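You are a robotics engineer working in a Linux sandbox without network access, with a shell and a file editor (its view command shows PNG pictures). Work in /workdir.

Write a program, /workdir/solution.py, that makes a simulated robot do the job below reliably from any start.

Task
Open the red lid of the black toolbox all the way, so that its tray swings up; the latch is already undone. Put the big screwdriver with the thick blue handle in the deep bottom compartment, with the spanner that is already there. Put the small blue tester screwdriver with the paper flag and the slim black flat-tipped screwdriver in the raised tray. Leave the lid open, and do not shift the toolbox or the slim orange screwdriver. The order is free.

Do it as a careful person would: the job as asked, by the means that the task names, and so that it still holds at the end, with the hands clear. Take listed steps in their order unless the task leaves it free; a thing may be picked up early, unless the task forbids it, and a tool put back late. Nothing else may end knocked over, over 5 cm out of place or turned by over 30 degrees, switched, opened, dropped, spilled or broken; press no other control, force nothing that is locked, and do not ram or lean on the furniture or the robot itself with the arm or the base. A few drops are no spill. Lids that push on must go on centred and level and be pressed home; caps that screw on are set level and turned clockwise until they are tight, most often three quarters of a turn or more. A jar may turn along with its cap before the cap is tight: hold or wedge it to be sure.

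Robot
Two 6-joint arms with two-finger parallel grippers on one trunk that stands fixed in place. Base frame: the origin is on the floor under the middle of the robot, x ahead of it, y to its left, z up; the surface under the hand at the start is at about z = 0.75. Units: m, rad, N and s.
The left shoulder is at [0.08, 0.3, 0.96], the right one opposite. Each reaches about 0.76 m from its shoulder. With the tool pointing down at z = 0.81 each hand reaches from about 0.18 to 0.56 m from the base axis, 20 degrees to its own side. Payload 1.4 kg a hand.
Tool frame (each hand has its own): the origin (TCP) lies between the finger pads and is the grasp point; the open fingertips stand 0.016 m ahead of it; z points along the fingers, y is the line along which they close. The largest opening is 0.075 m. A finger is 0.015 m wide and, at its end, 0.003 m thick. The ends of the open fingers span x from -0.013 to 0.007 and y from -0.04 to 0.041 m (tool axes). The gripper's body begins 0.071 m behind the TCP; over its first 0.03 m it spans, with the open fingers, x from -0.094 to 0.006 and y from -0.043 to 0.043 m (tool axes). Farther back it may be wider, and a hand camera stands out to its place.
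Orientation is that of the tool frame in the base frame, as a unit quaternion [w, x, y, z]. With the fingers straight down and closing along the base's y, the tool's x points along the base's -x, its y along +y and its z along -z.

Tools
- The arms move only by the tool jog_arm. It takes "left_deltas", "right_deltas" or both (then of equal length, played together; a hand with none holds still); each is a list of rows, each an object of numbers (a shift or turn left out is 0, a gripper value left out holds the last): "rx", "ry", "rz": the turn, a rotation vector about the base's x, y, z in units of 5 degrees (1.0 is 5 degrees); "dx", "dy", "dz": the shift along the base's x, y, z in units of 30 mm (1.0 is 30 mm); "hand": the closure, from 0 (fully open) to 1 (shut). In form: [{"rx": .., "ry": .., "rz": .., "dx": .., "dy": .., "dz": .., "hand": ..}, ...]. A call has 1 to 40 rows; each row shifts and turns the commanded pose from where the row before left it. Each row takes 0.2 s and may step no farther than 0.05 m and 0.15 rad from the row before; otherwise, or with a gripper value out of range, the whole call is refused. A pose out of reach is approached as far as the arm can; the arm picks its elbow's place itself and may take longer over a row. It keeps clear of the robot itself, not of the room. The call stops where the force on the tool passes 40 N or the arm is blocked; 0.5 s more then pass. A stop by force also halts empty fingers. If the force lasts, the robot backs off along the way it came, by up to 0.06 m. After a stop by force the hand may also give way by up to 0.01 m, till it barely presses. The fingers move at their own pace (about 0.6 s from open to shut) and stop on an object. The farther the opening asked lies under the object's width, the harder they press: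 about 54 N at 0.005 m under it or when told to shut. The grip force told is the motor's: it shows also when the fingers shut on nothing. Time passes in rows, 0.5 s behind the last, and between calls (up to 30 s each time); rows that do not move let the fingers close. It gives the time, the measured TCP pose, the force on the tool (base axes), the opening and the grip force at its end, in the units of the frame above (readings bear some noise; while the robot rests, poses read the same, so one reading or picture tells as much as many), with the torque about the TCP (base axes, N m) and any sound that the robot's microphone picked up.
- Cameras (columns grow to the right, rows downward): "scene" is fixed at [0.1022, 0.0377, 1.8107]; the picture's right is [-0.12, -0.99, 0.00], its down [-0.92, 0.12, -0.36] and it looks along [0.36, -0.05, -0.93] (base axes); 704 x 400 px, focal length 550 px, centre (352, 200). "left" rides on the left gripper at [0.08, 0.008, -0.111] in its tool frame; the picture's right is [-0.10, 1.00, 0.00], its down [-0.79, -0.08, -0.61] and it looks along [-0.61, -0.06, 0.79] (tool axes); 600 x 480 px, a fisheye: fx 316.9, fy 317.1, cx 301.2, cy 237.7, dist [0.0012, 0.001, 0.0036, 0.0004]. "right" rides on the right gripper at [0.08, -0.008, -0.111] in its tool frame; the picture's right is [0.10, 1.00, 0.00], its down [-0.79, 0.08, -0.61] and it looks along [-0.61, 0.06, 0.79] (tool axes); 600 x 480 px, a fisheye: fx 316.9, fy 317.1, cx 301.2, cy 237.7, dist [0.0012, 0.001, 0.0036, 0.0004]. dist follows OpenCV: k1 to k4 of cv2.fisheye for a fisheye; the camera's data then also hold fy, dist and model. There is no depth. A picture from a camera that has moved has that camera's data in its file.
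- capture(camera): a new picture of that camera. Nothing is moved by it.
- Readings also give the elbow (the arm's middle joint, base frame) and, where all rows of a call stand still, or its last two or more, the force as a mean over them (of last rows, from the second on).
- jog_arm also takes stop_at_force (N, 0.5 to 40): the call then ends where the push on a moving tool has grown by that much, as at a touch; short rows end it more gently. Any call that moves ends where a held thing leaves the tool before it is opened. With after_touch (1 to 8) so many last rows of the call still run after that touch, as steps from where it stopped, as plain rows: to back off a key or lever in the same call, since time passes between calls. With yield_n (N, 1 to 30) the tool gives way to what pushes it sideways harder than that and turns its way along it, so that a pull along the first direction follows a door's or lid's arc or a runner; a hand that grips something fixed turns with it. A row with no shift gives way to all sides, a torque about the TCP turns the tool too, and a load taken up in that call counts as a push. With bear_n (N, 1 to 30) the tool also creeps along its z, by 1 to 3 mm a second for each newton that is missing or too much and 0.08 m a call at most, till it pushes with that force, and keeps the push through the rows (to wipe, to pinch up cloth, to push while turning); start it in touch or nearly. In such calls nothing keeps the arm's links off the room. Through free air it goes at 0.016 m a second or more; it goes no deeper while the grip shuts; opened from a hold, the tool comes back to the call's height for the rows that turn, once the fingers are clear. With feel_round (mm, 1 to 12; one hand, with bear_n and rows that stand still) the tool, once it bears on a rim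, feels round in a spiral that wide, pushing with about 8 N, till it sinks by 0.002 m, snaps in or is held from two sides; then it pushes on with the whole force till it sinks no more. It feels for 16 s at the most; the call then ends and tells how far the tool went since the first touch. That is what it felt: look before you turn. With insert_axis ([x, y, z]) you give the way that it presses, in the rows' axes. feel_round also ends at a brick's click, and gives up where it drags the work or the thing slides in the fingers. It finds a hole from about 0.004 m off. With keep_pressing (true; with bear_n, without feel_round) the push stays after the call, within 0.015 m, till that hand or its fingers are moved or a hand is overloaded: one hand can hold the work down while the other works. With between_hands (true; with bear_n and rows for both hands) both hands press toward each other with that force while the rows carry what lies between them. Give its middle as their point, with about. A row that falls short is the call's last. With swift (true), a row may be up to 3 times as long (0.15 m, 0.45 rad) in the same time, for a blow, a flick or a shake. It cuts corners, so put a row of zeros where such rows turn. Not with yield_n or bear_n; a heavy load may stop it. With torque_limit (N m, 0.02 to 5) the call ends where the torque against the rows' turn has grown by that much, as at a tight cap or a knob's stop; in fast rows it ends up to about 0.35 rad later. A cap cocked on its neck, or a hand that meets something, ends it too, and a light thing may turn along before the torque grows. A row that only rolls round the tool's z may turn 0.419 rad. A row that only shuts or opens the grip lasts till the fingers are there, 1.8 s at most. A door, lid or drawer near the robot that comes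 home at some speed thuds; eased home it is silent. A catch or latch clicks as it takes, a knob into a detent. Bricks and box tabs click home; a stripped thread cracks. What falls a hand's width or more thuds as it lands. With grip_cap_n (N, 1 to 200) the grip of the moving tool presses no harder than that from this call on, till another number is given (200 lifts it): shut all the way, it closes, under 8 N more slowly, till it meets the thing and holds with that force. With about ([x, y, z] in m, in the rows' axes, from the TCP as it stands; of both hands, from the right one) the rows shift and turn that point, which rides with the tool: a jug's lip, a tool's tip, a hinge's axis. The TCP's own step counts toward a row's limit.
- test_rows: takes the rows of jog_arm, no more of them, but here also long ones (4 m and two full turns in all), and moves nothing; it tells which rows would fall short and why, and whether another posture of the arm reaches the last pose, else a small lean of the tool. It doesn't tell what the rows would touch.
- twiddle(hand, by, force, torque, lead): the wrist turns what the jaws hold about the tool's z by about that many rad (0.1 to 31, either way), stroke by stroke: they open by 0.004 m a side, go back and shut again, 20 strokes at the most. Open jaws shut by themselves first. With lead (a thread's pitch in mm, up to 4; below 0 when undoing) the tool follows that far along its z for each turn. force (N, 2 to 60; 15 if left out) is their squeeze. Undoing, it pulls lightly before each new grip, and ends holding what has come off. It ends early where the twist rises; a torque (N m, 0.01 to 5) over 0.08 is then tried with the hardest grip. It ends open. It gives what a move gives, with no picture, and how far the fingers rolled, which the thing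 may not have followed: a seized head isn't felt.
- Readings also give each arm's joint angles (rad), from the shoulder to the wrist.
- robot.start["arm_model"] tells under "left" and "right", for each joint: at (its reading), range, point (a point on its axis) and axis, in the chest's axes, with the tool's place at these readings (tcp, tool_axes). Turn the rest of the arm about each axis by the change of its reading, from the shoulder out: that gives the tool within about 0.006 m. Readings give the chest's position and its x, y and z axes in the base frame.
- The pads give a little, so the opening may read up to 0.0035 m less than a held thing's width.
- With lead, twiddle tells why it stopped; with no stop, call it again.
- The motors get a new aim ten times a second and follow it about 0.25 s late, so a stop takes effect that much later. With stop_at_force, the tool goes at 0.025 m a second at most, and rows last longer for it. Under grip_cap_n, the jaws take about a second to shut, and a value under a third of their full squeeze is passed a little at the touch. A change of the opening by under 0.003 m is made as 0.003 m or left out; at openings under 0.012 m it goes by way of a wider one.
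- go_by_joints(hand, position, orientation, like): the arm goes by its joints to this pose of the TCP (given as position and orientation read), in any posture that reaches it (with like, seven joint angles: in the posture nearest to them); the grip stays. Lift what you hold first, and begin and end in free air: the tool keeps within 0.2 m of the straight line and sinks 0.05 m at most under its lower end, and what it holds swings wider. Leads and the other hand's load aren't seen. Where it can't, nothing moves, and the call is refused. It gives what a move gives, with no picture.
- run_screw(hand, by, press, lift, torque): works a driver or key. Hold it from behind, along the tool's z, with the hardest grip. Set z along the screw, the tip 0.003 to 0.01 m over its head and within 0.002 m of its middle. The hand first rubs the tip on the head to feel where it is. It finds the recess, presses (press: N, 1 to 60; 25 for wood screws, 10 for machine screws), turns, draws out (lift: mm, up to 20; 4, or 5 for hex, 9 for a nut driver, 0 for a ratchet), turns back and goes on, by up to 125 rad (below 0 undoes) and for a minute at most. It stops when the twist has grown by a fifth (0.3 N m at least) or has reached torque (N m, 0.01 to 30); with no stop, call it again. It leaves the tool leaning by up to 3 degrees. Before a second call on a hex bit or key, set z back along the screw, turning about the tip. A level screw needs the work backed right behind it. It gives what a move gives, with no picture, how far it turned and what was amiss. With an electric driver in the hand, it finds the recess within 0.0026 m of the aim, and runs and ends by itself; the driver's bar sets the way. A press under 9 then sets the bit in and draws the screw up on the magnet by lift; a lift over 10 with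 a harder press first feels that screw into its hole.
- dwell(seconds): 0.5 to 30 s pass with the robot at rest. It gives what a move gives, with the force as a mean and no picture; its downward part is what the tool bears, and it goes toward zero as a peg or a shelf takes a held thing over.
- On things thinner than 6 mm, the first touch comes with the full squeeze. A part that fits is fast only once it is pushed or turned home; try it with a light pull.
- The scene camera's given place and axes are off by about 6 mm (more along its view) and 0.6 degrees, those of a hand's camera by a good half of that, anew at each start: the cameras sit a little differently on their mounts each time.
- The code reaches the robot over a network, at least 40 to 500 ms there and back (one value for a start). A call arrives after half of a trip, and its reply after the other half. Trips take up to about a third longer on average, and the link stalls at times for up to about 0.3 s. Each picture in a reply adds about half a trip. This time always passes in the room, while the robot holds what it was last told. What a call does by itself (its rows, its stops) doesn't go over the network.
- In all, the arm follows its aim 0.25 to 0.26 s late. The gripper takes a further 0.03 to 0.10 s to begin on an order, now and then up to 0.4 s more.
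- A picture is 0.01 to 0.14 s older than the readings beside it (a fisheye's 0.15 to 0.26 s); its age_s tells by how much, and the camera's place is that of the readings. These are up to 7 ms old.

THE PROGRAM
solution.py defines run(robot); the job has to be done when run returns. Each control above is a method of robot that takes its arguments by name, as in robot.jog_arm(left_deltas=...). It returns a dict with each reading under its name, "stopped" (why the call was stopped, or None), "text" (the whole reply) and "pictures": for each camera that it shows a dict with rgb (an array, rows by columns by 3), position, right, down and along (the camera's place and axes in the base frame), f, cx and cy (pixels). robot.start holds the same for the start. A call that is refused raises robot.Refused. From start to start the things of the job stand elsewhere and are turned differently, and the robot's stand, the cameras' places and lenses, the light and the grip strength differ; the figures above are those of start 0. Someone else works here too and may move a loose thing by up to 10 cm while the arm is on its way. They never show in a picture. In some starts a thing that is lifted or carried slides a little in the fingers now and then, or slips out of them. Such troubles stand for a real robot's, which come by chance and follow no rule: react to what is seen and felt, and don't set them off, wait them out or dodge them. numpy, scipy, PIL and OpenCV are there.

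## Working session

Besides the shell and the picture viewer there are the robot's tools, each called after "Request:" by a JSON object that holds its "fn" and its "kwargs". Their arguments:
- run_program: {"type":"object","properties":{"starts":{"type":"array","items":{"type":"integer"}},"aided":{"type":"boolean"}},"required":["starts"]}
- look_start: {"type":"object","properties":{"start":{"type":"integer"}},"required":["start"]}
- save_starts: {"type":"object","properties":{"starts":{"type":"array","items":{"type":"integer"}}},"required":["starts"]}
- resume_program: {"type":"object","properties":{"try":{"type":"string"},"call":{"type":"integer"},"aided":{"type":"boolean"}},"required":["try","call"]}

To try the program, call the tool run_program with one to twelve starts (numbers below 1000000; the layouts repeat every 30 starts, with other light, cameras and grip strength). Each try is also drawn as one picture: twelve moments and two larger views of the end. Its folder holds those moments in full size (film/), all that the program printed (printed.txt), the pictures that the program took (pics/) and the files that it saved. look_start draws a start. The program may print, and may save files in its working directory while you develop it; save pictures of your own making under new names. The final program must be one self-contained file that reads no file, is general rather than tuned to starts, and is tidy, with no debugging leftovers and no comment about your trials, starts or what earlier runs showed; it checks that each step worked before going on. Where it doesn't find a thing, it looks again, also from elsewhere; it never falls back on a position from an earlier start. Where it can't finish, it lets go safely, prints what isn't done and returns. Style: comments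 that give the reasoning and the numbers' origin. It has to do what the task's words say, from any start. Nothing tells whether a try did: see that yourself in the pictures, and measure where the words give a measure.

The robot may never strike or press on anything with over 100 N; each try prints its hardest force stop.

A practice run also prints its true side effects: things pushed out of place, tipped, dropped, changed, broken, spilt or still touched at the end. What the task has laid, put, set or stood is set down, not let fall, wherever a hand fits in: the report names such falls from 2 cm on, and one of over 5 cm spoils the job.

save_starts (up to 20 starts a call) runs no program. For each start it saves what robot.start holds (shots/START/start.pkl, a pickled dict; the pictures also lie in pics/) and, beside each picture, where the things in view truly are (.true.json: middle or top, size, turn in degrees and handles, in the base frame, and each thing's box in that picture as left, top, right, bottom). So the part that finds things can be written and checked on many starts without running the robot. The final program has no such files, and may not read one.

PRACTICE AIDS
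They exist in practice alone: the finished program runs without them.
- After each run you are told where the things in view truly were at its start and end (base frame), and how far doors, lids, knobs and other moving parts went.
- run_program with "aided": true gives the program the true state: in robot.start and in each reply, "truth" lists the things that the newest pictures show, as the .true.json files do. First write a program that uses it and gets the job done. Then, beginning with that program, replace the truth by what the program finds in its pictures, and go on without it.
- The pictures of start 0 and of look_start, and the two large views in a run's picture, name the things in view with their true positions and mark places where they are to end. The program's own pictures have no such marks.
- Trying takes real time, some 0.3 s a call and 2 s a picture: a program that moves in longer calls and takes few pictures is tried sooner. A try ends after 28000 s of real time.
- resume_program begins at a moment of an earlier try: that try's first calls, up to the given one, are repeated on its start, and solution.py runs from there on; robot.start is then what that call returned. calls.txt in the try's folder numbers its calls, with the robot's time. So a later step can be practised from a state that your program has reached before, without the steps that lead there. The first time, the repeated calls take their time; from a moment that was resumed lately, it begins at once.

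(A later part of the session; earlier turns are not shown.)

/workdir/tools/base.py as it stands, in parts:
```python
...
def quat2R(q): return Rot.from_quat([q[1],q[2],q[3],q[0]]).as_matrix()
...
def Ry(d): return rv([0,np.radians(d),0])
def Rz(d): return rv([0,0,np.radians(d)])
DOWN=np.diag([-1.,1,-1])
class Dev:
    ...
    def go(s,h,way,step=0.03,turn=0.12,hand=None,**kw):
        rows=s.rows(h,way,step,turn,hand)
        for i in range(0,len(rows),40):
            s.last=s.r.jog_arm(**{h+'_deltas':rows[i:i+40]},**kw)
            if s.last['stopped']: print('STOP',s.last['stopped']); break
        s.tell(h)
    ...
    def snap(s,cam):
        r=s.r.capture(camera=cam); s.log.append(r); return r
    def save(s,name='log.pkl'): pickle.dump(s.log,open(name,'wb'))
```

View /workdir/pics/a.png

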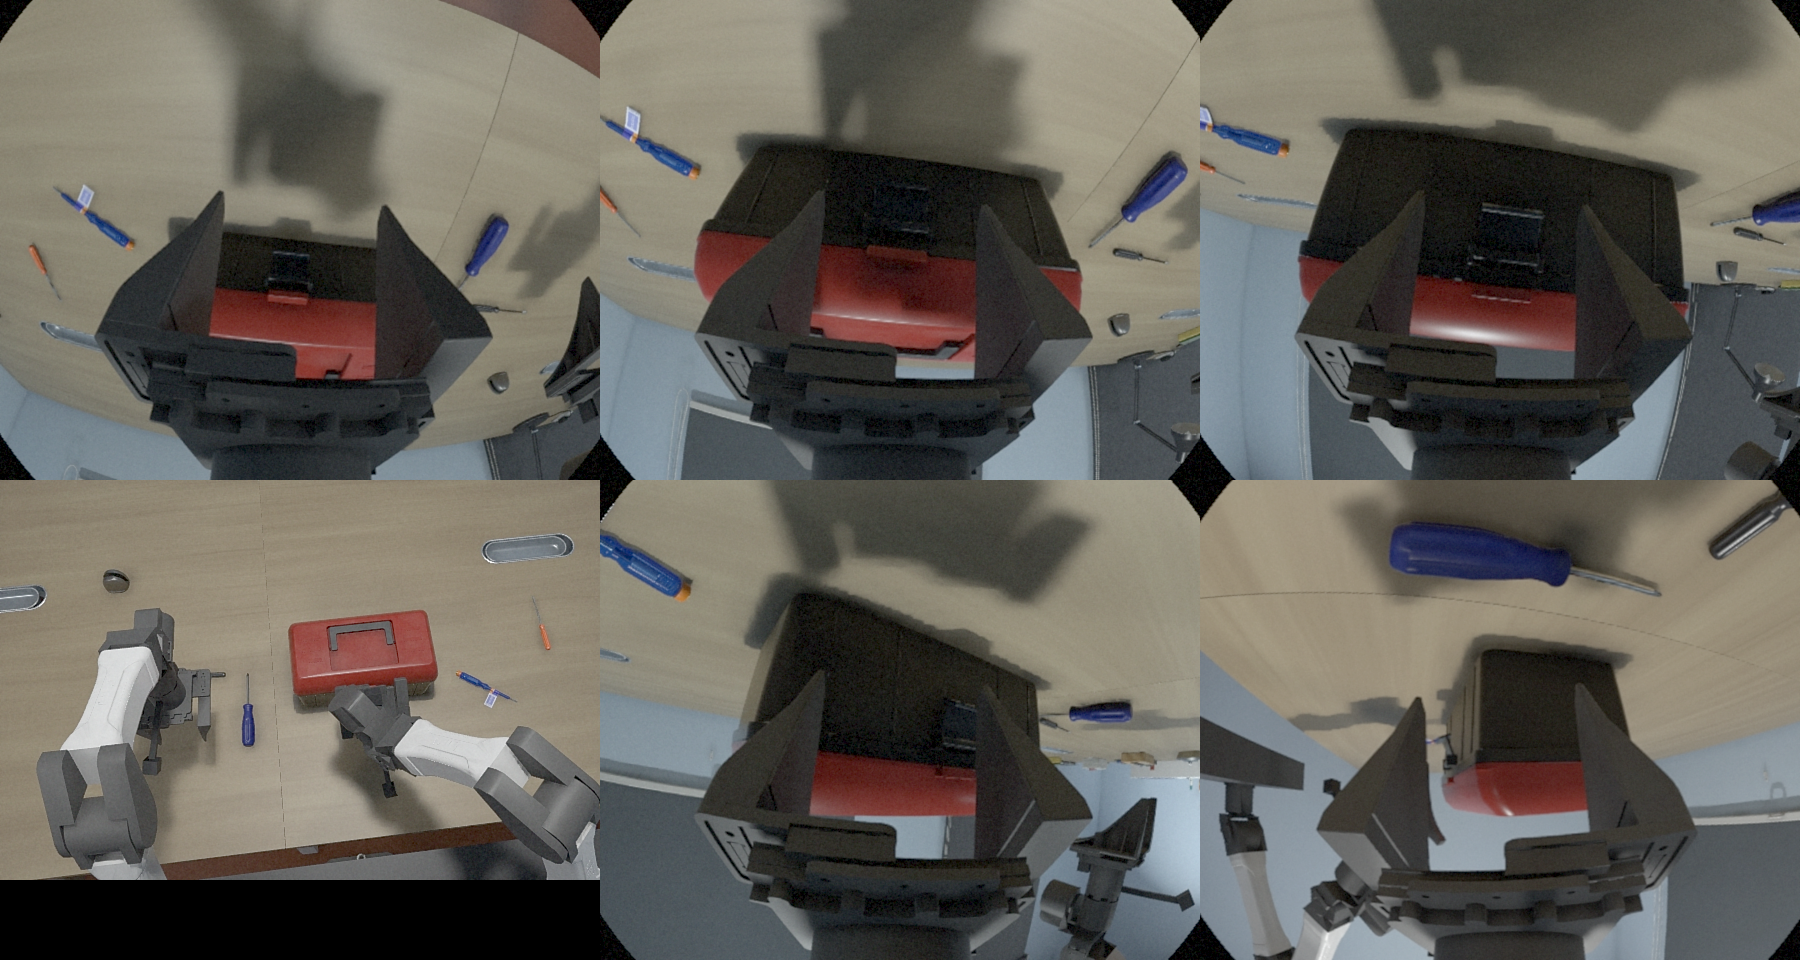

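View /workdir/runs/004_start0/film.png

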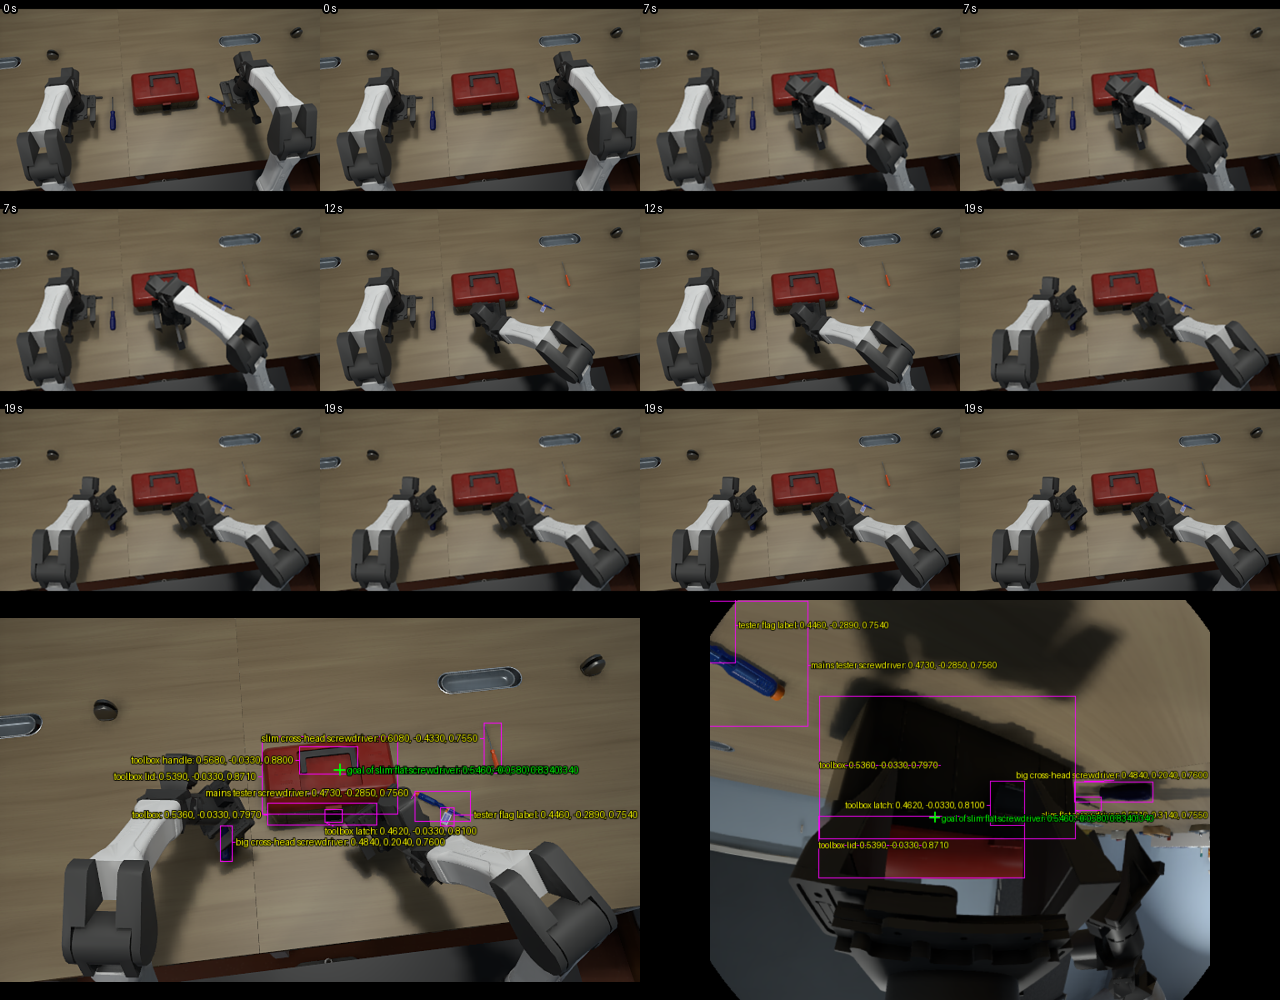

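```bash
cd /workdir; python3 -c "
from PIL import Image
def c(f,b,s): 
    im=Image.open('runs/004_start0/pics/'+f).point(lambda v:255*(v/255)**0.5).crop(b); return im.resize((im.width*s,im.height*s),Image.LANCZOS).rotate(180)
W=Image.new('RGB',(1400,1200))
W.paste(c('009_right.png',(230,170,370,320),4),(0,0))
W.paste(c('011_right.png',(230,180,370,330),4),(600,0))
W.paste(c('014_right.png',(260,200,400,350),4),(0,600))
W.paste(c('017_left.png',(210,200,350,350),4),(600,600))
W.save('pics/a.png')
"
```

```text
(no output)
```

View /workdir/pics/a.png

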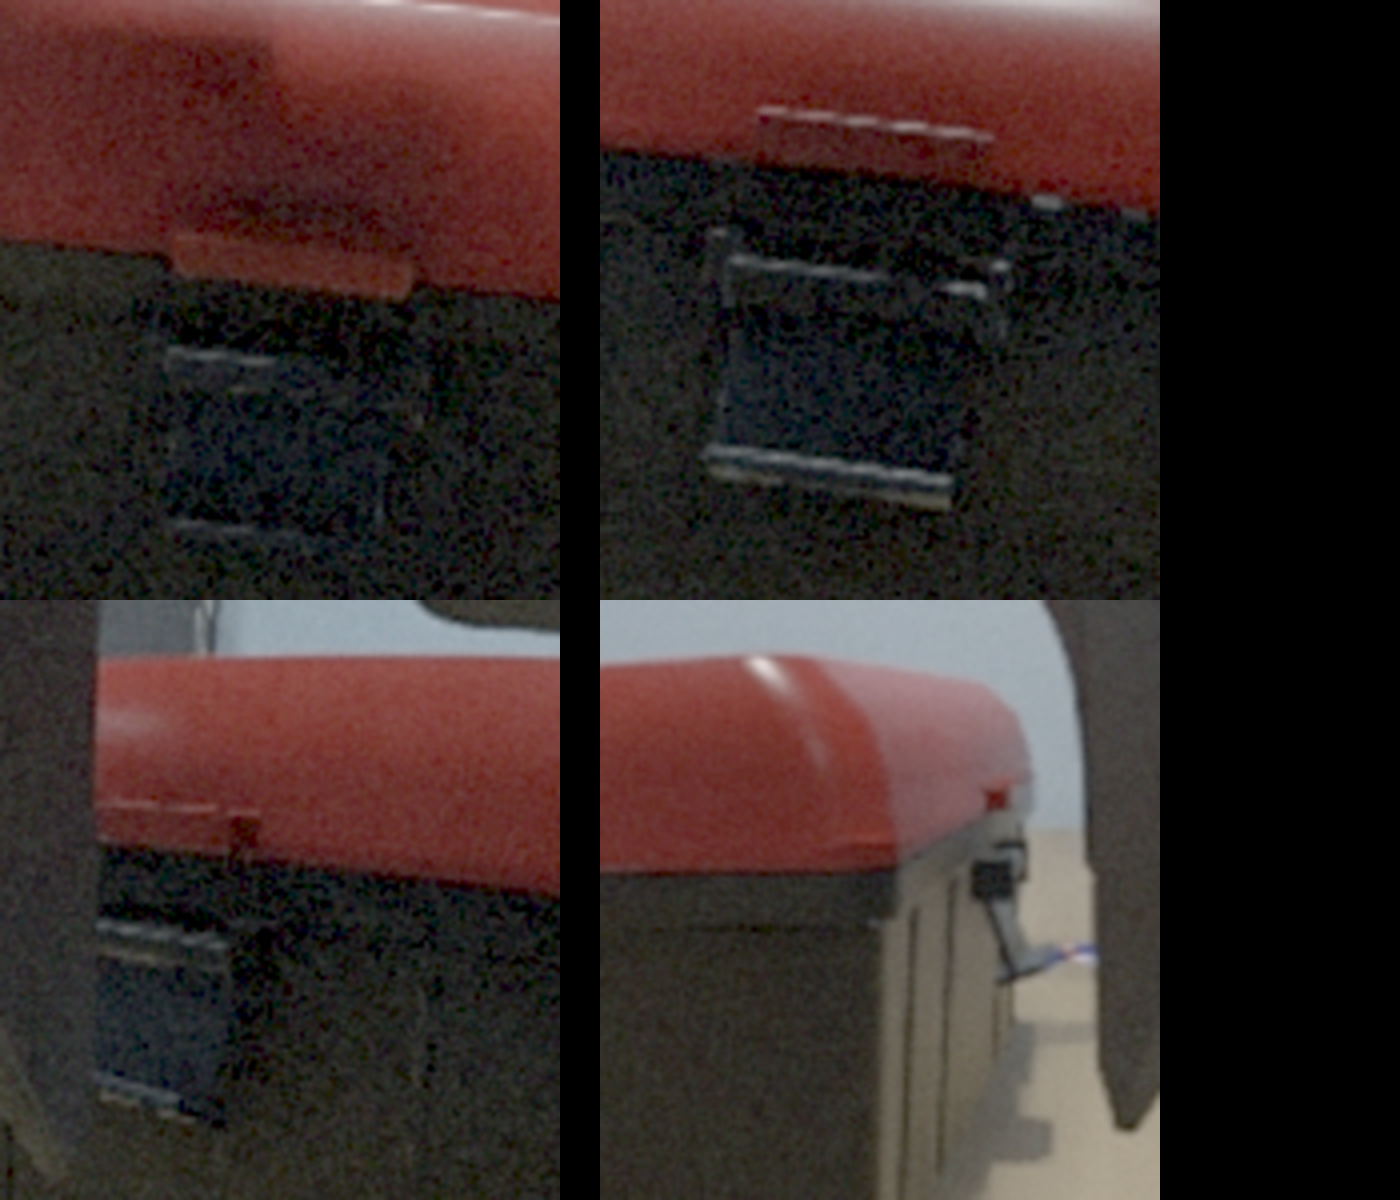

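```bash
cd /workdir; cat > tools/cam.py <<'E'
import numpy as np
def project(c,P):
    P=np.asarray(P,float)
    A=np.array([c['right'],c['down'],c['along']],float)
    q=(P-np.asarray(c['position']))@A.T
    if c.get('model')=='fisheye':
        r=np.hypot(q[...,0],q[...,1])+1e-12; th=np.arctan2(r,q[...,2]); k=c['dist']; t2=th*th
        td=th*(1+t2*(k[0]+t2*(k[1]+t2*(k[2]+t2*k[3]))))
        return np.stack([c['cx']+c['f']*td*q[...,0]/r,c['cy']+c['fy']*td*q[...,1]/r],-1)
    return np.stack([c['cx']+c['f']*q[...,0]/q[...,2],c['cy']+c['f']*q[...,1]/q[...,2]],-1)
def rays(c,uv):
    uv=np.asarray(uv,float)
    A=np.array([c['right'],c['down'],c['along']],float)
    x=(uv[...,0]-c['cx'])/c['f']; y=(uv[...,1]-c['cy'])/c.get('fy',c['f'])
    if c.get('model')=='fisheye':
        td=np.hypot(x,y)+1e-12; th=td.copy(); k=c['dist']
        for _ in range(5):
            t2=th*th; th=td/(1+t2*(k[0]+t2*(k[1]+t2*(k[2]+t2*k[3]))))
        d=np.stack([np.sin(th)*x/td,np.sin(th)*y/td,np.cos(th)],-1)
    else:
        d=np.stack([x,y,np.ones_like(x)],-1); d/=np.linalg.norm(d,axis=-1,keepdims=True)
    return d@A
def onplane(c,uv,z):
    d=rays(c,uv); p=np.asarray(c['position'])
    return p+d*((z-p[2])/d[...,2])[...,None]
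E
python3 -c "
import pickle,sys
sys.path.insert(0,'tools')
from cam import *
L=pickle.load(open('runs/004_start0/log.pkl','rb'))
print(L[0]['truth'])
for r in L:
    for n,c in r['pictures'].items():
        print(n,{k:v for k,v in c.items() if k!='rgb'})
        tr=r['truth']
        for t in (tr['things'] if isinstance(tr,dict) else tr):
            if 'centre' in t: print('   ',t['name'],project(c,t['centre']).round(1),t.get('box'))
" | cut -c1-1500 | head -60
```

```text
[{'name': 'toolbox lid', 'centre': [0.539, -0.033, 0.871], 'handles': [[0.463, -0.033, 0.849]], 'moves': 'turns', 'axis': [0.0, 1.0, 0.0], 'pivot': [0.614, -0.033, 0.845], 'now': -0.0, 'shut_open': [0.0, 120.0]}, {'name': 'big cross-head screwdriver', 'centre': [0.484, 0.204, 0.76], 'size': [0.159, 0.028, 0.024], 'yaw': -2.0, 'tilt': 3, 'foot_top_z': [0.744, 0.776]}, {'name': 'mains tester screwdriver', 'centre': [0.473, -0.285, 0.756], 'size': [0.137, 0.015, 0.013], 'yaw': -125.0, 'tilt': 2, 'foot_top_z': [0.746, 0.765]}, {'name': 'toolbox tray inside', 'top': [0.546, -0.058, 0.834], 'size': [0.188, 0.058], 'yaw': -90.0}, {'name': 'slim flat screwdriver', 'centre': [0.571, 0.314, 0.755], 'size': [0.135, 0.012, 0.01], 'yaw': 85.0, 'tilt': 0, 'foot_top_z': [0.75, 0.76]}, {'name': 'toolbox latch', 'centre': [0.462, -0.033, 0.81], 'handles': [[0.461, -0.033, 0.801]], 'moves': 'turns', 'axis': [0.0, -1.0, 0.0], 'pivot': [0.463, -0.033, 0.828], 'now': 160.0, 'shut_open': [0.0, 160.0]}, {'name': 'toolbox handle', 'centre': [0.568, -0.033, 0.88], 'handles': [[0.576, -0.033, 0.88]], 'moves': 'turns', 'axis': [0.0, -1.0, 0.0], 'pivot': [0.54, -0.033, 0.88], 'now': -0.0, 'shut_open': [0.0, 90.0]}, {'name': 'toolbox', 'centre': [0.536, -0.033, 0.797], 'size': [0.277, 0.154, 0.095], 'yaw': -90.0, 'tilt': 0, 'foot_top_z':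 [0.75, 0.845]}, {'name': 'tester flag label', 'centre': [0.446, -0.289, 0.754], 'moves': 'turns', 'axis': [-0.57, -0.82, -0.04], 'pivot': [0.472, -0.287, 0.756], 'now': 
right {'position': array([ 0.2556, -0.0417,  1.0341]), 'right': array([-0.1023,  0.9947,  0.005 ]), 'down': array([0.7853, 0.0777, 0.6142]), 'along': array([ 0.6105,  0.0668, -0.7892]), 'f': 316.9, 'cx': 301.2, 'cy': 237.7, 'fy': 317.1, 'dist': array([0.0012, 0.001 , 0.0036, 0.0004]), 'model': 'fisheye', 'age_s': 0.164}
    toolbox lid [280.2 360.1] None
    big cross-head screwdriver [470.  260.8] None
    mains tester screwdriver [ 89.1 222.5] None
    slim flat screwdriver [499.4 302.1] None
    toolbox latch [287.1 263.9] None
    toolbox handle [278.5 380.4] None
    toolbox [282.8 303.2] None
    tester flag label [ 81.8 203.4] None
right {'position': array([ 0.3024, -0.0402,  0.9409]), 'right': array([-0.0889,  0.9957, -0.0278]), 'down': array([0.5279, 0.0708, 0.8464]), 'along': array([ 0.8447,  0.0606, -0.5319]), 'f': 316.9, 'cx': 301.2, 'cy': 237.7, 'fy': 317.1, 'dist': array([0.0012, 0.001 , 0.0036, 0.0004]), 'model': 'fisheye', 'age_s': 0.187}
    toolbox lid [285.7 323.9] None
    big cross-head screwdriver [528.7 198.5] None
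    mains tester screwdriver [ 40.  151.4] None
    slim flat screwdriver [544.3 244.6] None
    toolbox latch [296.  197.6] None
    toolbox [290.1 240. ] None
    toolbox handle [283.7 343.4] None
    tester flag label [ 26.4 130. ] None
right {'position': array([ 0.2818, -0.0417,  0.8479]), 'right': array([-0.063 ,  0.995 , -0.0775]), 'down': array([0.1376, 0.0855, 0.9868]), 'along': array([ 0.9884,  0.0516, -0.1422]), 'f': 316.9, 'cx': 301.2, 'cy': 237.7, 'fy': 317.1, 'dist': array([0.0012, 0.001 , 0.0036, 0.0004]), 'model': 'fisheye', 'age_s': 0.176}
    toolbox lid [289.6 310.7] None
    big cross-head screwdriver [558.7 196.8] None
    mains tester screwdriver [ 17.3 139.7] None
    slim flat screwdriver [562.8 221.3] None
    toolbox latch [301.6 217.3] None
    toolbox [297. 220.] None
    toolbox tray [297.3 270.9] None
    toolbox handle [288.  317.6] None
    tester flag label [ -4.5 125.7] None
    slim cross-head screwdriver [ 15.4 180.7] None
scene {'position': array([0.1022, 0.0377, 1.8107]), 'right': array([-0.124 , -0.9923,  0.    ]), 'down': array([-0.9244,  0.1155, -0.3634]), 'along': array([ 0.3606, -0.0451, -0.9316]), 'f': 549.5, 'cx': 352.0, 'cy': 200.0, 'age_s': 0.087}
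    toolbox lid [360.5 162.6] None
    big cross-head screwdriver [246.8 223.8] None
    mains tester screwdriver [485.3 201.6] None
    slim flat screwdriver [191.8 191.4] None
    toolbox latch [365.2 211.8] None
    toolbox [360.1 179.7] None
    toolbox tray [357.7 166.9] None
    toolbox handle [358.6 146.8] None
    tester flag label [489.8 213.9] None
    slim cross-head screwdriver [539.2 136. ] None
right {'position': array([ 0.3026, -0.186 ,  0.8502]), 'right': array([-0.5471,  0.834 , -0.0728]), 'down': array([0.0775, 0.137 , 0.9875]), 'along': array([ 0.8335,  0.5346, -0.1395]), 'f': 316.9, 'cx': 301.2, 'cy': 237.7, 'fy': 317.1, 'dist': array([0.0012, 0.001 , 0.0036, 0.0004]), 'model': 'fisheye', 'age_s': 0.195}
    toolbox lid [297.5 305.4] None
    big cross-head screwdriver [478.1 221.3] None
    mains tester screwdriver [-2.2 69.9] None
    slim flat screwdriver [460.5 235. ] None
    toolbox latch [362.7 228.6] None
    toolbox [305.4 222.6] None
    toolbox handle [280.6 311.5] None
    tester flag label [-18.9  38.2] None
    slim cross-head screwdriver [-80.1 129.1] None
left {'position': array([0.4188, 0.3043, 0.8768]), 'right': array([0.9555, 0.2835, 0.0823]), 'down': array([-0.0178, -0.223 ,  0.9746]), 'along': array([ 0.2946, -0.9326, -0.2081]), 'f': 316.9, 'cx': 301.2, 'cy': 237.7, 'fy': 317.1, 'dist': array([0.0012, 0.001 , 0.0036, 0.0004]), 'model': 'fisheye', 'age_s': 0.229}
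    toolbox lid [317.9 297.8] None
    big cross-head screwdriver [350.2  50.5] None
    mains tester screwdriver [235.  244.4] None
    slim flat screwdriver [603.1 -32.5] None
    toolbox latch [246.2 246.3] None
    toolbox [309.7 233.7] None
    toolbox handle [342.2 303.4] None
    tester flag label [220.7 244.1] None
```

```bash
cd /workdir; cat > tools/e2.py <<'E'
def run(robot):
    d=Dev(robot)
    d.go('right',[([0.33,-0.25,0.96],DOWN),([0.32,-0.06,0.93],DOWN)])
    d.go('left',[([0.35,0.3,0.98],DOWN),([0.33,0.06,0.99],Rz(-90)@Ry(-52)@DOWN)])
    d.snap('left')
    d.go('right',[([0.32,-0.04,0.93],DOWN)],hand=1.0)
    d.snap('left'); d.snap('right')
    d.go('right',[([0.33,-0.06,0.93],Rz(90)@DOWN)],hand=1.0)
    d.snap('left')
    d.go('right',[([0.33,-0.06,0.93],Rz(90)@DOWN)],hand=0.0)
    d.snap('left'); d.snap('right')
    d.go('right',[([0.33,-0.06,0.93],Rz(90)@DOWN)],hand=0.5)
    d.snap('left'); d.snap('right')
    d.save()
E
cat tools/base.py tools/e2.py > solution.py
cat > tools/mont.py <<'E'
import sys,glob
from PIL import Image, ImageDraw
def mont(fs,out='pics/a.png',cols=3,g=0.6,size=(600,480)):
    n=len(fs); W=Image.new('RGB',(size[0]*min(cols,n),size[1]*((n+cols-1)//cols)))
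    for i,f in enumerate(fs):
        im=Image.open(f).convert('RGB').point(lambda v:255*(v/255)**g)
        im.thumbnail(size); ImageDraw.Draw(im).text((3,3),'/'.join(f.split('/')[-3:]),fill=(255,255,0))
        W.paste(im,((i%cols)*size[0],(i//cols)*size[1]))
    W.save(out)
if __name__=='__main__':
    run=sys.argv[1]
    fs=sorted(f for f in glob.glob(f'runs/{run}*/pics/*.png') if '000_' not in f)
    if len(sys.argv)>2: fs=fs[int(sys.argv[2]):int(sys.argv[3])]
    mont(fs); print(len(fs))
E
```

```text
(no output)
```

Request:
{"fn": "run_program", "kwargs": {"starts": [19], "aided": true}}

```text
start 19: the program ran to its end; ended at 14 s after 14 calls; force stops 0; side effects: toolbox lid was not taken as far as it goes; picture: runs/005_start19/film.png
truly, at the start (base frame, m): toolbox lid middle [0.662, -0.05, 0.871], turned to -0.0 degrees (shut 0.0, open 120.0); big cross-head screwdriver middle [0.5, 0.157, 0.76], turned 121.0 degrees; mains tester screwdriver middle [0.569, -0.334, 0.756], turned 8.0 degrees; toolbox tray inside top [0.669, -0.075, 0.834], turned -90.0 degrees; slim flat screwdriver middle [0.639, 0.245, 0.755], turned -14.0 degrees; tester flag label middle [0.59, -0.352, 0.754], turned to 4.0 degrees (shut 0.0, open 170.0); toolbox latch middle [0.585, -0.05, 0.81], turned to 160.0 degrees (shut 0.0, open 160.0); slim cross-head screwdriver middle [0.731, -0.45, 0.755], turned 0.0 degrees; toolbox middle [0.659, -0.05, 0.797], turned -90.0 degrees; toolbox handle middle [0.691, -0.05, 0.88], turned to -0.0 degrees (shut 0.0, open 90.0)
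truly, at the end (base frame, m): toolbox lid middle [0.662, -0.05, 0.871], turned to -0.0 degrees (shut 0.0, open 120.0); big cross-head screwdriver middle [0.5, 0.157, 0.76], turned 121.0 degrees; toolbox bottom top [0.651, -0.05, 0.754], turned -90.0 degrees; mains tester screwdriver middle [0.569, -0.334, 0.756], turned 8.0 degrees; toolbox tray inside top [0.669, -0.075, 0.834], turned -90.0 degrees; slim flat screwdriver middle [0.639, 0.245, 0.755], turned -14.0 degrees; toolbox latch middle [0.585, -0.05, 0.81], turned to 160.0 degrees (shut 0.0, open 160.0); toolbox middle [0.659, -0.05, 0.797], turned -90.0 degrees; toolbox handle middle [0.691, -0.05, 0.88], turned to -0.0 degrees (shut 0.0, open 90.0); tester flag label middle [0.59, -0.352, 0.754], turned to 4.0 degrees (shut 0.0, open 170.0)
truly, parts that move: toolbox lid turns from 0 (shut) to 120 (open) degrees: -0 at the start, -0 to -0 on the way, -0 at the end; tester flag label turns from 0 (shut) to 170 (open) degrees: 4 at the start, 4 to 4 on the way, 4 at the end; toolbox latch turns from 0 (shut) to 160 (open) degrees: 160 at the start, 160 to 160 on the way, 160 at the end; toolbox handle turns from 0 (shut) to 90 (open) degrees: -0 at the start, -0 to -0 on the way, -0 at the end
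right t 2.8 cmd [ 0.32 -0.06  0.93] err mm [ 0.8 -1.4  0.5] deg [ 0.4584  0.1146 -0.1146] F [-5.5, -5.2, -2.4] w 0.0749 [0.661, 0.452, 0.0, 1.466, 1.22, 1.564, 0.661] []
left t 7.2 cmd [0.33 0.06 0.99] err mm [1.7 2.8 2.4] deg [ 0.4286 -0.3323  0.613 ] F [-4.0, 0.9, -1.6] w 0.0749 [0.463, -0.023, 0.0, 1.951, 0.689, 0.801, -0.885] []
right t 8.7 cmd [ 0.32 -0.04  0.93] err mm [ 1.1 -2.3  1.2] deg [ 0.4584 -0.2292  0.2292] F [-4.2, -2.7, -1.3] w 0.0 [0.7, 0.499, 0.0, 1.393, 1.243, 1.567, 0.696] []
right t 10.8 cmd [ 0.33 -0.06  0.93] err mm [-7.1 10.8  1.2] deg [  0.1696   0.1696 -59.6203] F [-1.3, -1.1, -0.6] w 0.0 [0.735, 0.532, 0.0, 1.34, 1.265, 1.567, 0.204] []
right t 12.1 cmd [ 0.33 -0.06  0.93] err mm [-6.9 11.1  0.8] deg [  0.1695   0.1695 -59.5098] F [0.2, 0.3, 0.9] w 0.0745 [0.737, 0.536, 0.0, 1.339, 1.267, 1.567, 0.204] []
right t 13.4 cmd [ 0.33 -0.06  0.93] err mm [-7.  11.2  0.8] deg [  0.1695   0.1695 -59.5098] F [0.3, -0.1, 0.6] w 0.0378 [0.737, 0.536, 0.0, 1.337, 1.267, 1.567, 0.204] []
```

```bash
cd /workdir; python3 tools/mont.py 005; cat runs/005_start19/calls.txt
```

```text
8
1 2.8 s jog_arm
2 7.2 s jog_arm
3 7.3 s capture
4 8.7 s jog_arm
5 8.8 s capture
6 8.9 s capture
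7 10.8 s jog_arm
8 10.8 s capture
9 12.1 s jog_arm
10 12.2 s capture
11 12.3 s capture
12 13.4 s jog_arm
13 13.5 s capture
14 13.6 s capture
```

View /workdir/pics/a.png

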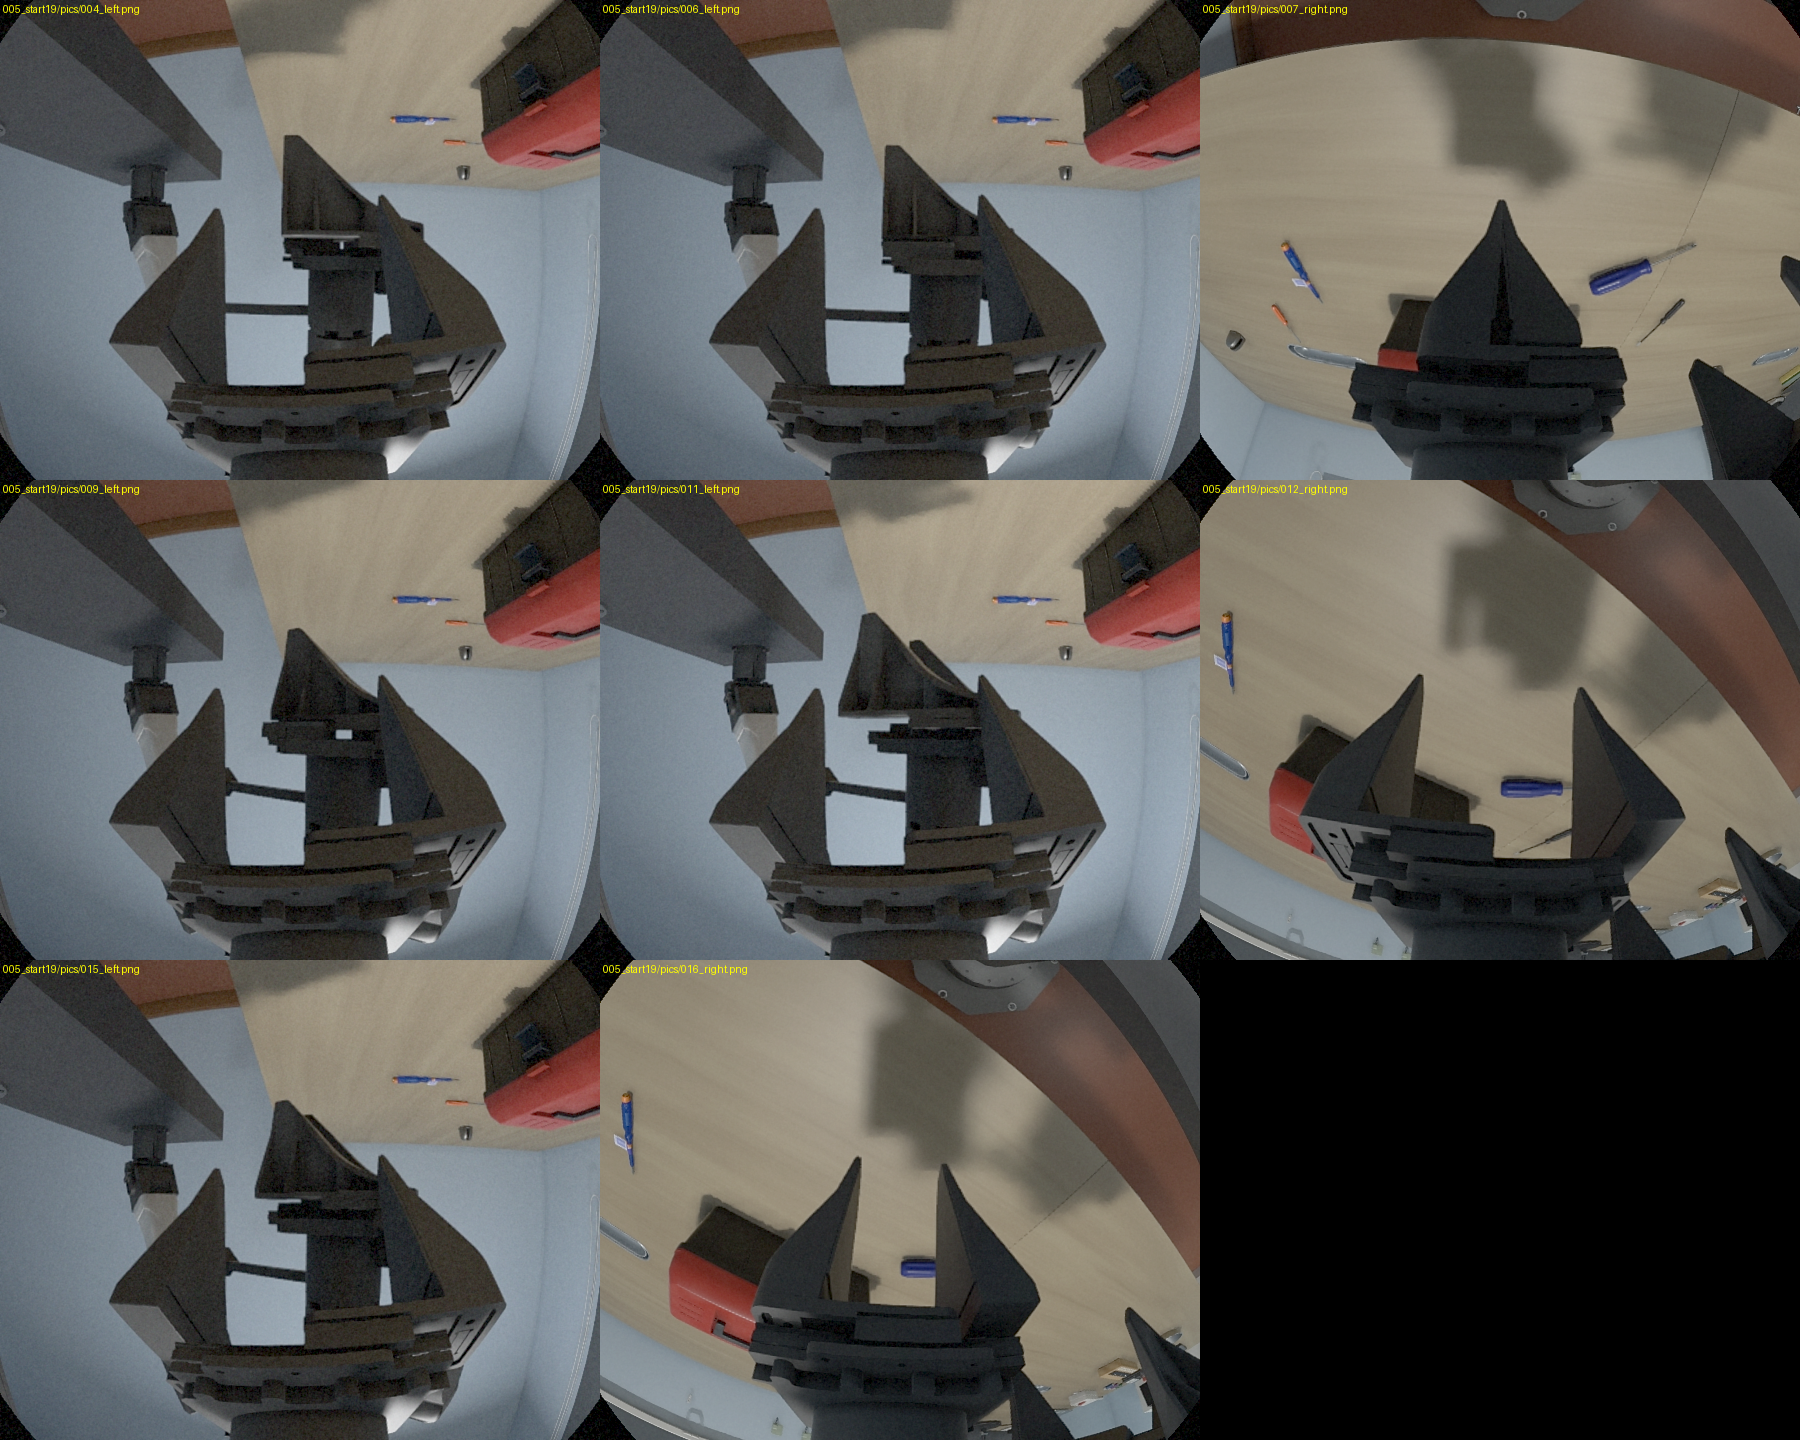

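```bash
cd /workdir; cat > /tmp/a.py <<'E'
import pickle,sys,cv2
sys.path.insert(0,'tools')
from cam import *
from base import *
L=pickle.load(open('runs/005_start19/log.pkl','rb'))
def gam(im,g=0.5): return (255*(im/255.)**g).astype(np.uint8)
def rect(c,o,u,v,U,V,s=4000):
    a=np.arange(U[0],U[1],1/s); b=np.arange(V[0],V[1],1/s)
    P=np.array(o)+a[None,:,None]*np.array(u)+b[:,None,None]*np.array(v)
    uv=project(c,P).astype(np.float32)
    im=gam(cv2.remap(c['rgb'],uv[...,0],uv[...,1],cv2.INTER_CUBIC)).copy()
    for x in np.arange(np.ceil(U[0]*100),U[1]*100):
        X=int((x/100-U[0])*s); im[::3,X]=(255,255,0) if x else (255,0,0); cv2.putText(im,str(int(x)),(X+2,12),0,0.4,(255,0,0))
    for y in np.arange(np.ceil(V[0]*100),V[1]*100):
        Y=int((y/100-V[0])*s); im[Y,::3]=(255,255,0) if y else (255,0,0); cv2.putText(im,str(int(y)),(2,Y-2),0,0.4,(255,0,0))
    return im
c=L[1]['pictures']['left']
p=np.array([0.3211,-0.0423,0.9312])
A=rect(c,p,[-1,0,0],[0,0,-1],(-0.11,0.05),(-0.13,0.04))
# own camera: plane tool x=0.007
c=L[5]['pictures']['right']
import json
R=Rz(90-59.51)@DOWN; p=np.array([0.3231,-0.0489,0.9308])
B=rect(c,p+R[:,0]*0.007,R[:,1],R[:,2],(-0.10,0.10),(-0.13,0.04))
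c=L[2]['pictures']['right']
R=DOWN; p=np.array([0.3211,-0.0423,0.9312])
C=rect(c,p+R[:,0]*0.007,R[:,1],R[:,2],(-0.07,0.07),(-0.13,0.04))
cv2.imwrite('pics/a.png',np.hstack([A,B,C])[...,::-1])
E
python3 /tmp/a.py
```

```text
(no output)
```

View /workdir/pics/a.png

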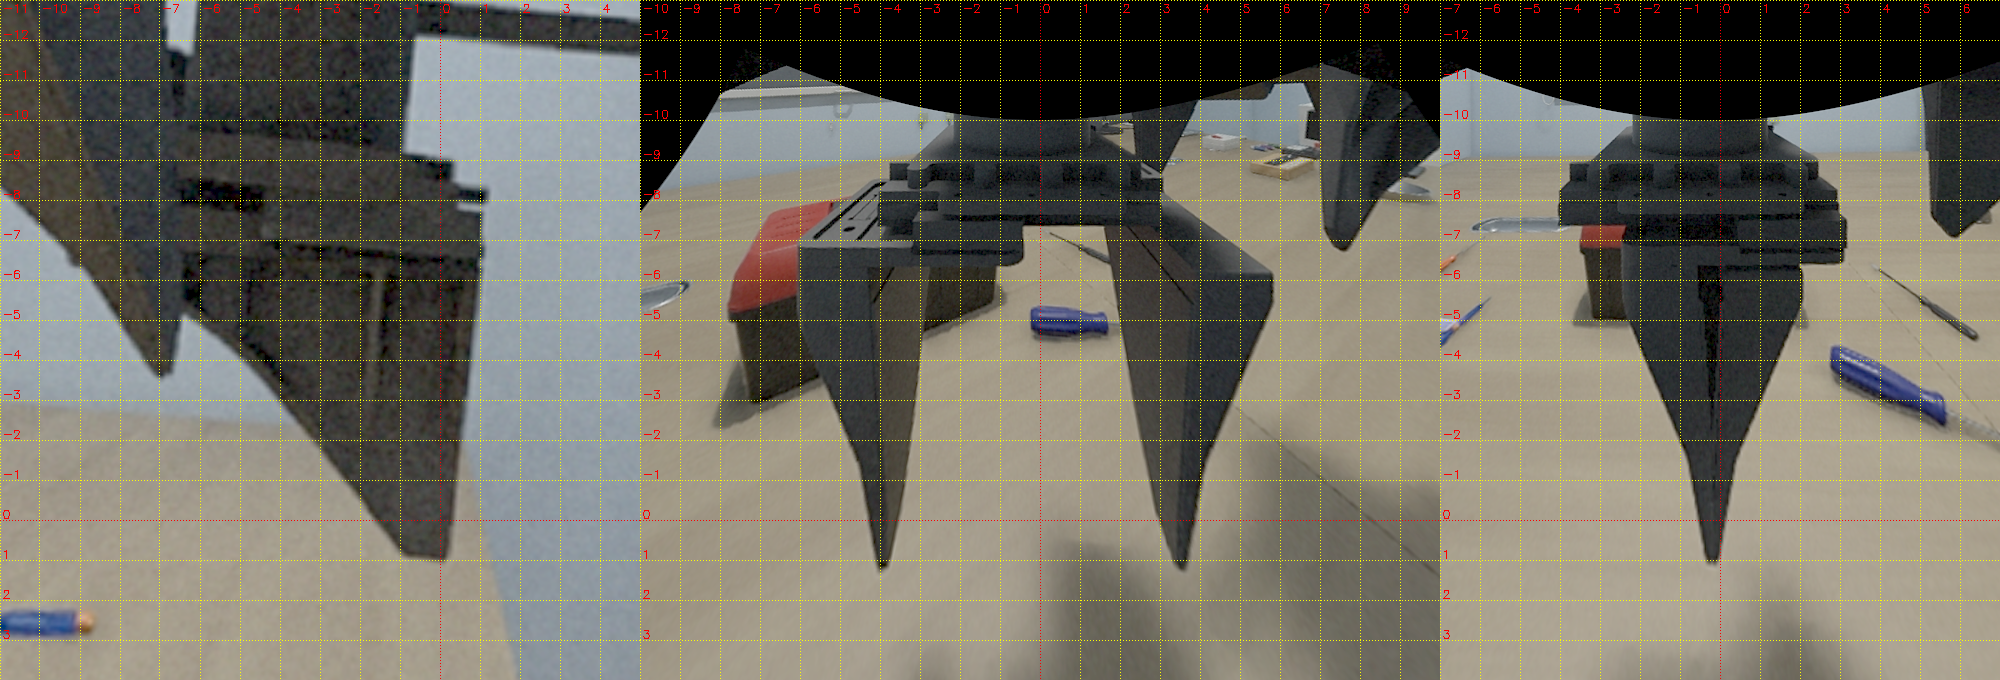

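```bash
cd /workdir; cat > /tmp/a.py <<'E'
import pickle,sys,cv2
sys.path.insert(0,'tools')
from cam import *
from base import *
ims=[]
for h in ('left','right'):
    acc=np.zeros((480,600))
    for s in range(30):
        S=pickle.load(open(f'shots/{s}/start.pkl','rb'))
        c=S['pictures'][h]; R=quat2R(S[h+'_orientation']); p=np.array(S[h+'_position'])
        if s<4: print(h,R.T@(c['position']-p),R.T@c['right'],R.T@c['down'],R.T@c['along'],c['f'],c['cx'],c['cy'],c['dist'],S[h+'_gripper_width'])
        g=cv2.GaussianBlur(c['rgb'].astype(np.float32),(0,0),1)
        m=(g[...,0]-g[...,2]<0.16*g[...,0])|(g[...,0]<25)
        acc+=m
    im=cv2.applyColorMap((acc/30*255).astype(np.uint8),cv2.COLORMAP_JET)
    im=cv2.resize(im[150:480,60:540],None,fx=2,fy=2,interpolation=cv2.INTER_NEAREST)
    for y in (-0.0375,0.0375):
        for x in (0.007,-0.005):
            u=project(c,p+R@[x,y,0.016]); print(u); cv2.circle(im,(int((u[0]-60)*2),int((u[1]-150)*2)),3,(255,255,255),-1)
    ims.append(im)
cv2.imwrite('pics/a.png',np.hstack(ims))
from mont import mont
mont([f'shots/{s}/pics/000_{h}.png' for s in (1,2,4,6,9,13,15,24) for h in ('left','right')],'pics/b.png',cols=4,g=1,size=(450,360))
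E
python3 /tmp/a.py
```

```text
left [ 0.0801  0.0074 -0.111 ] [-0.0982  0.9951 -0.0007] [-0.787  -0.0781 -0.6121] [-0.6091 -0.0595  0.7909] 316.9 301.2 237.7 [0.0012 0.001  0.0036 0.0004] 0.0749
left [ 0.0809  0.0079 -0.1111] [-0.0977  0.9951 -0.0012] [-0.7859 -0.078  -0.6135] [-0.6106 -0.059   0.7897] 316.9 301.2 237.7 [0.0012 0.001  0.0036 0.0004] 0.075
left [ 0.0806  0.0082 -0.111 ] [-0.0981  0.9953 -0.0008] [-0.7869 -0.0781 -0.6121] [-0.6092 -0.0594  0.7908] 316.9 301.2 237.7 [0.0012 0.001  0.0036 0.0004] 0.0749
left [ 0.0802  0.0084 -0.111 ] [-0.0989  0.9951 -0.0011] [-0.7869 -0.079  -0.6119] [-0.609  -0.0597  0.7909] 316.9 301.2 237.7 [0.0012 0.001  0.0036 0.0004] 0.0751
[221.9103 203.68  ]
[227.4827 223.9329]
[379.6198 190.6401]
[378.6218 212.0058]
right [ 0.0799 -0.0092 -0.1115] [ 0.0981  0.9951 -0.002 ] [-0.7867  0.0765 -0.6126] [-0.6095  0.0616  0.7903] 316.9 301.2 237.7 [0.0012 0.001  0.0036 0.0004] 0.0749
right [ 0.0809 -0.0072 -0.1114] [ 0.0971  0.9953 -0.0009] [-0.786   0.0763 -0.6135] [-0.6104  0.0604  0.7898] 316.9 301.2 237.7 [0.0012 0.001  0.0036 0.0004] 0.075
right [ 0.0805 -0.007  -0.1115] [0.0959 0.9954 0.0001] [-0.7877  0.0759 -0.6114] [-0.6086  0.0586  0.7913] 316.9 301.2 237.7 [0.0012 0.001  0.0036 0.0004] 0.0749
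right [ 0.0793 -0.0074 -0.1114] [ 0.0967  0.9953 -0.0007] [-0.7873  0.0761 -0.612 ] [-0.609   0.0597  0.7909] 316.9 301.2 237.7 [0.0012 0.001  0.0036 0.0004] 0.0751
[221.3987 190.2868]
[222.4005 211.5983]
[378.7542 203.7564]
[373.2163 223.9938]
```

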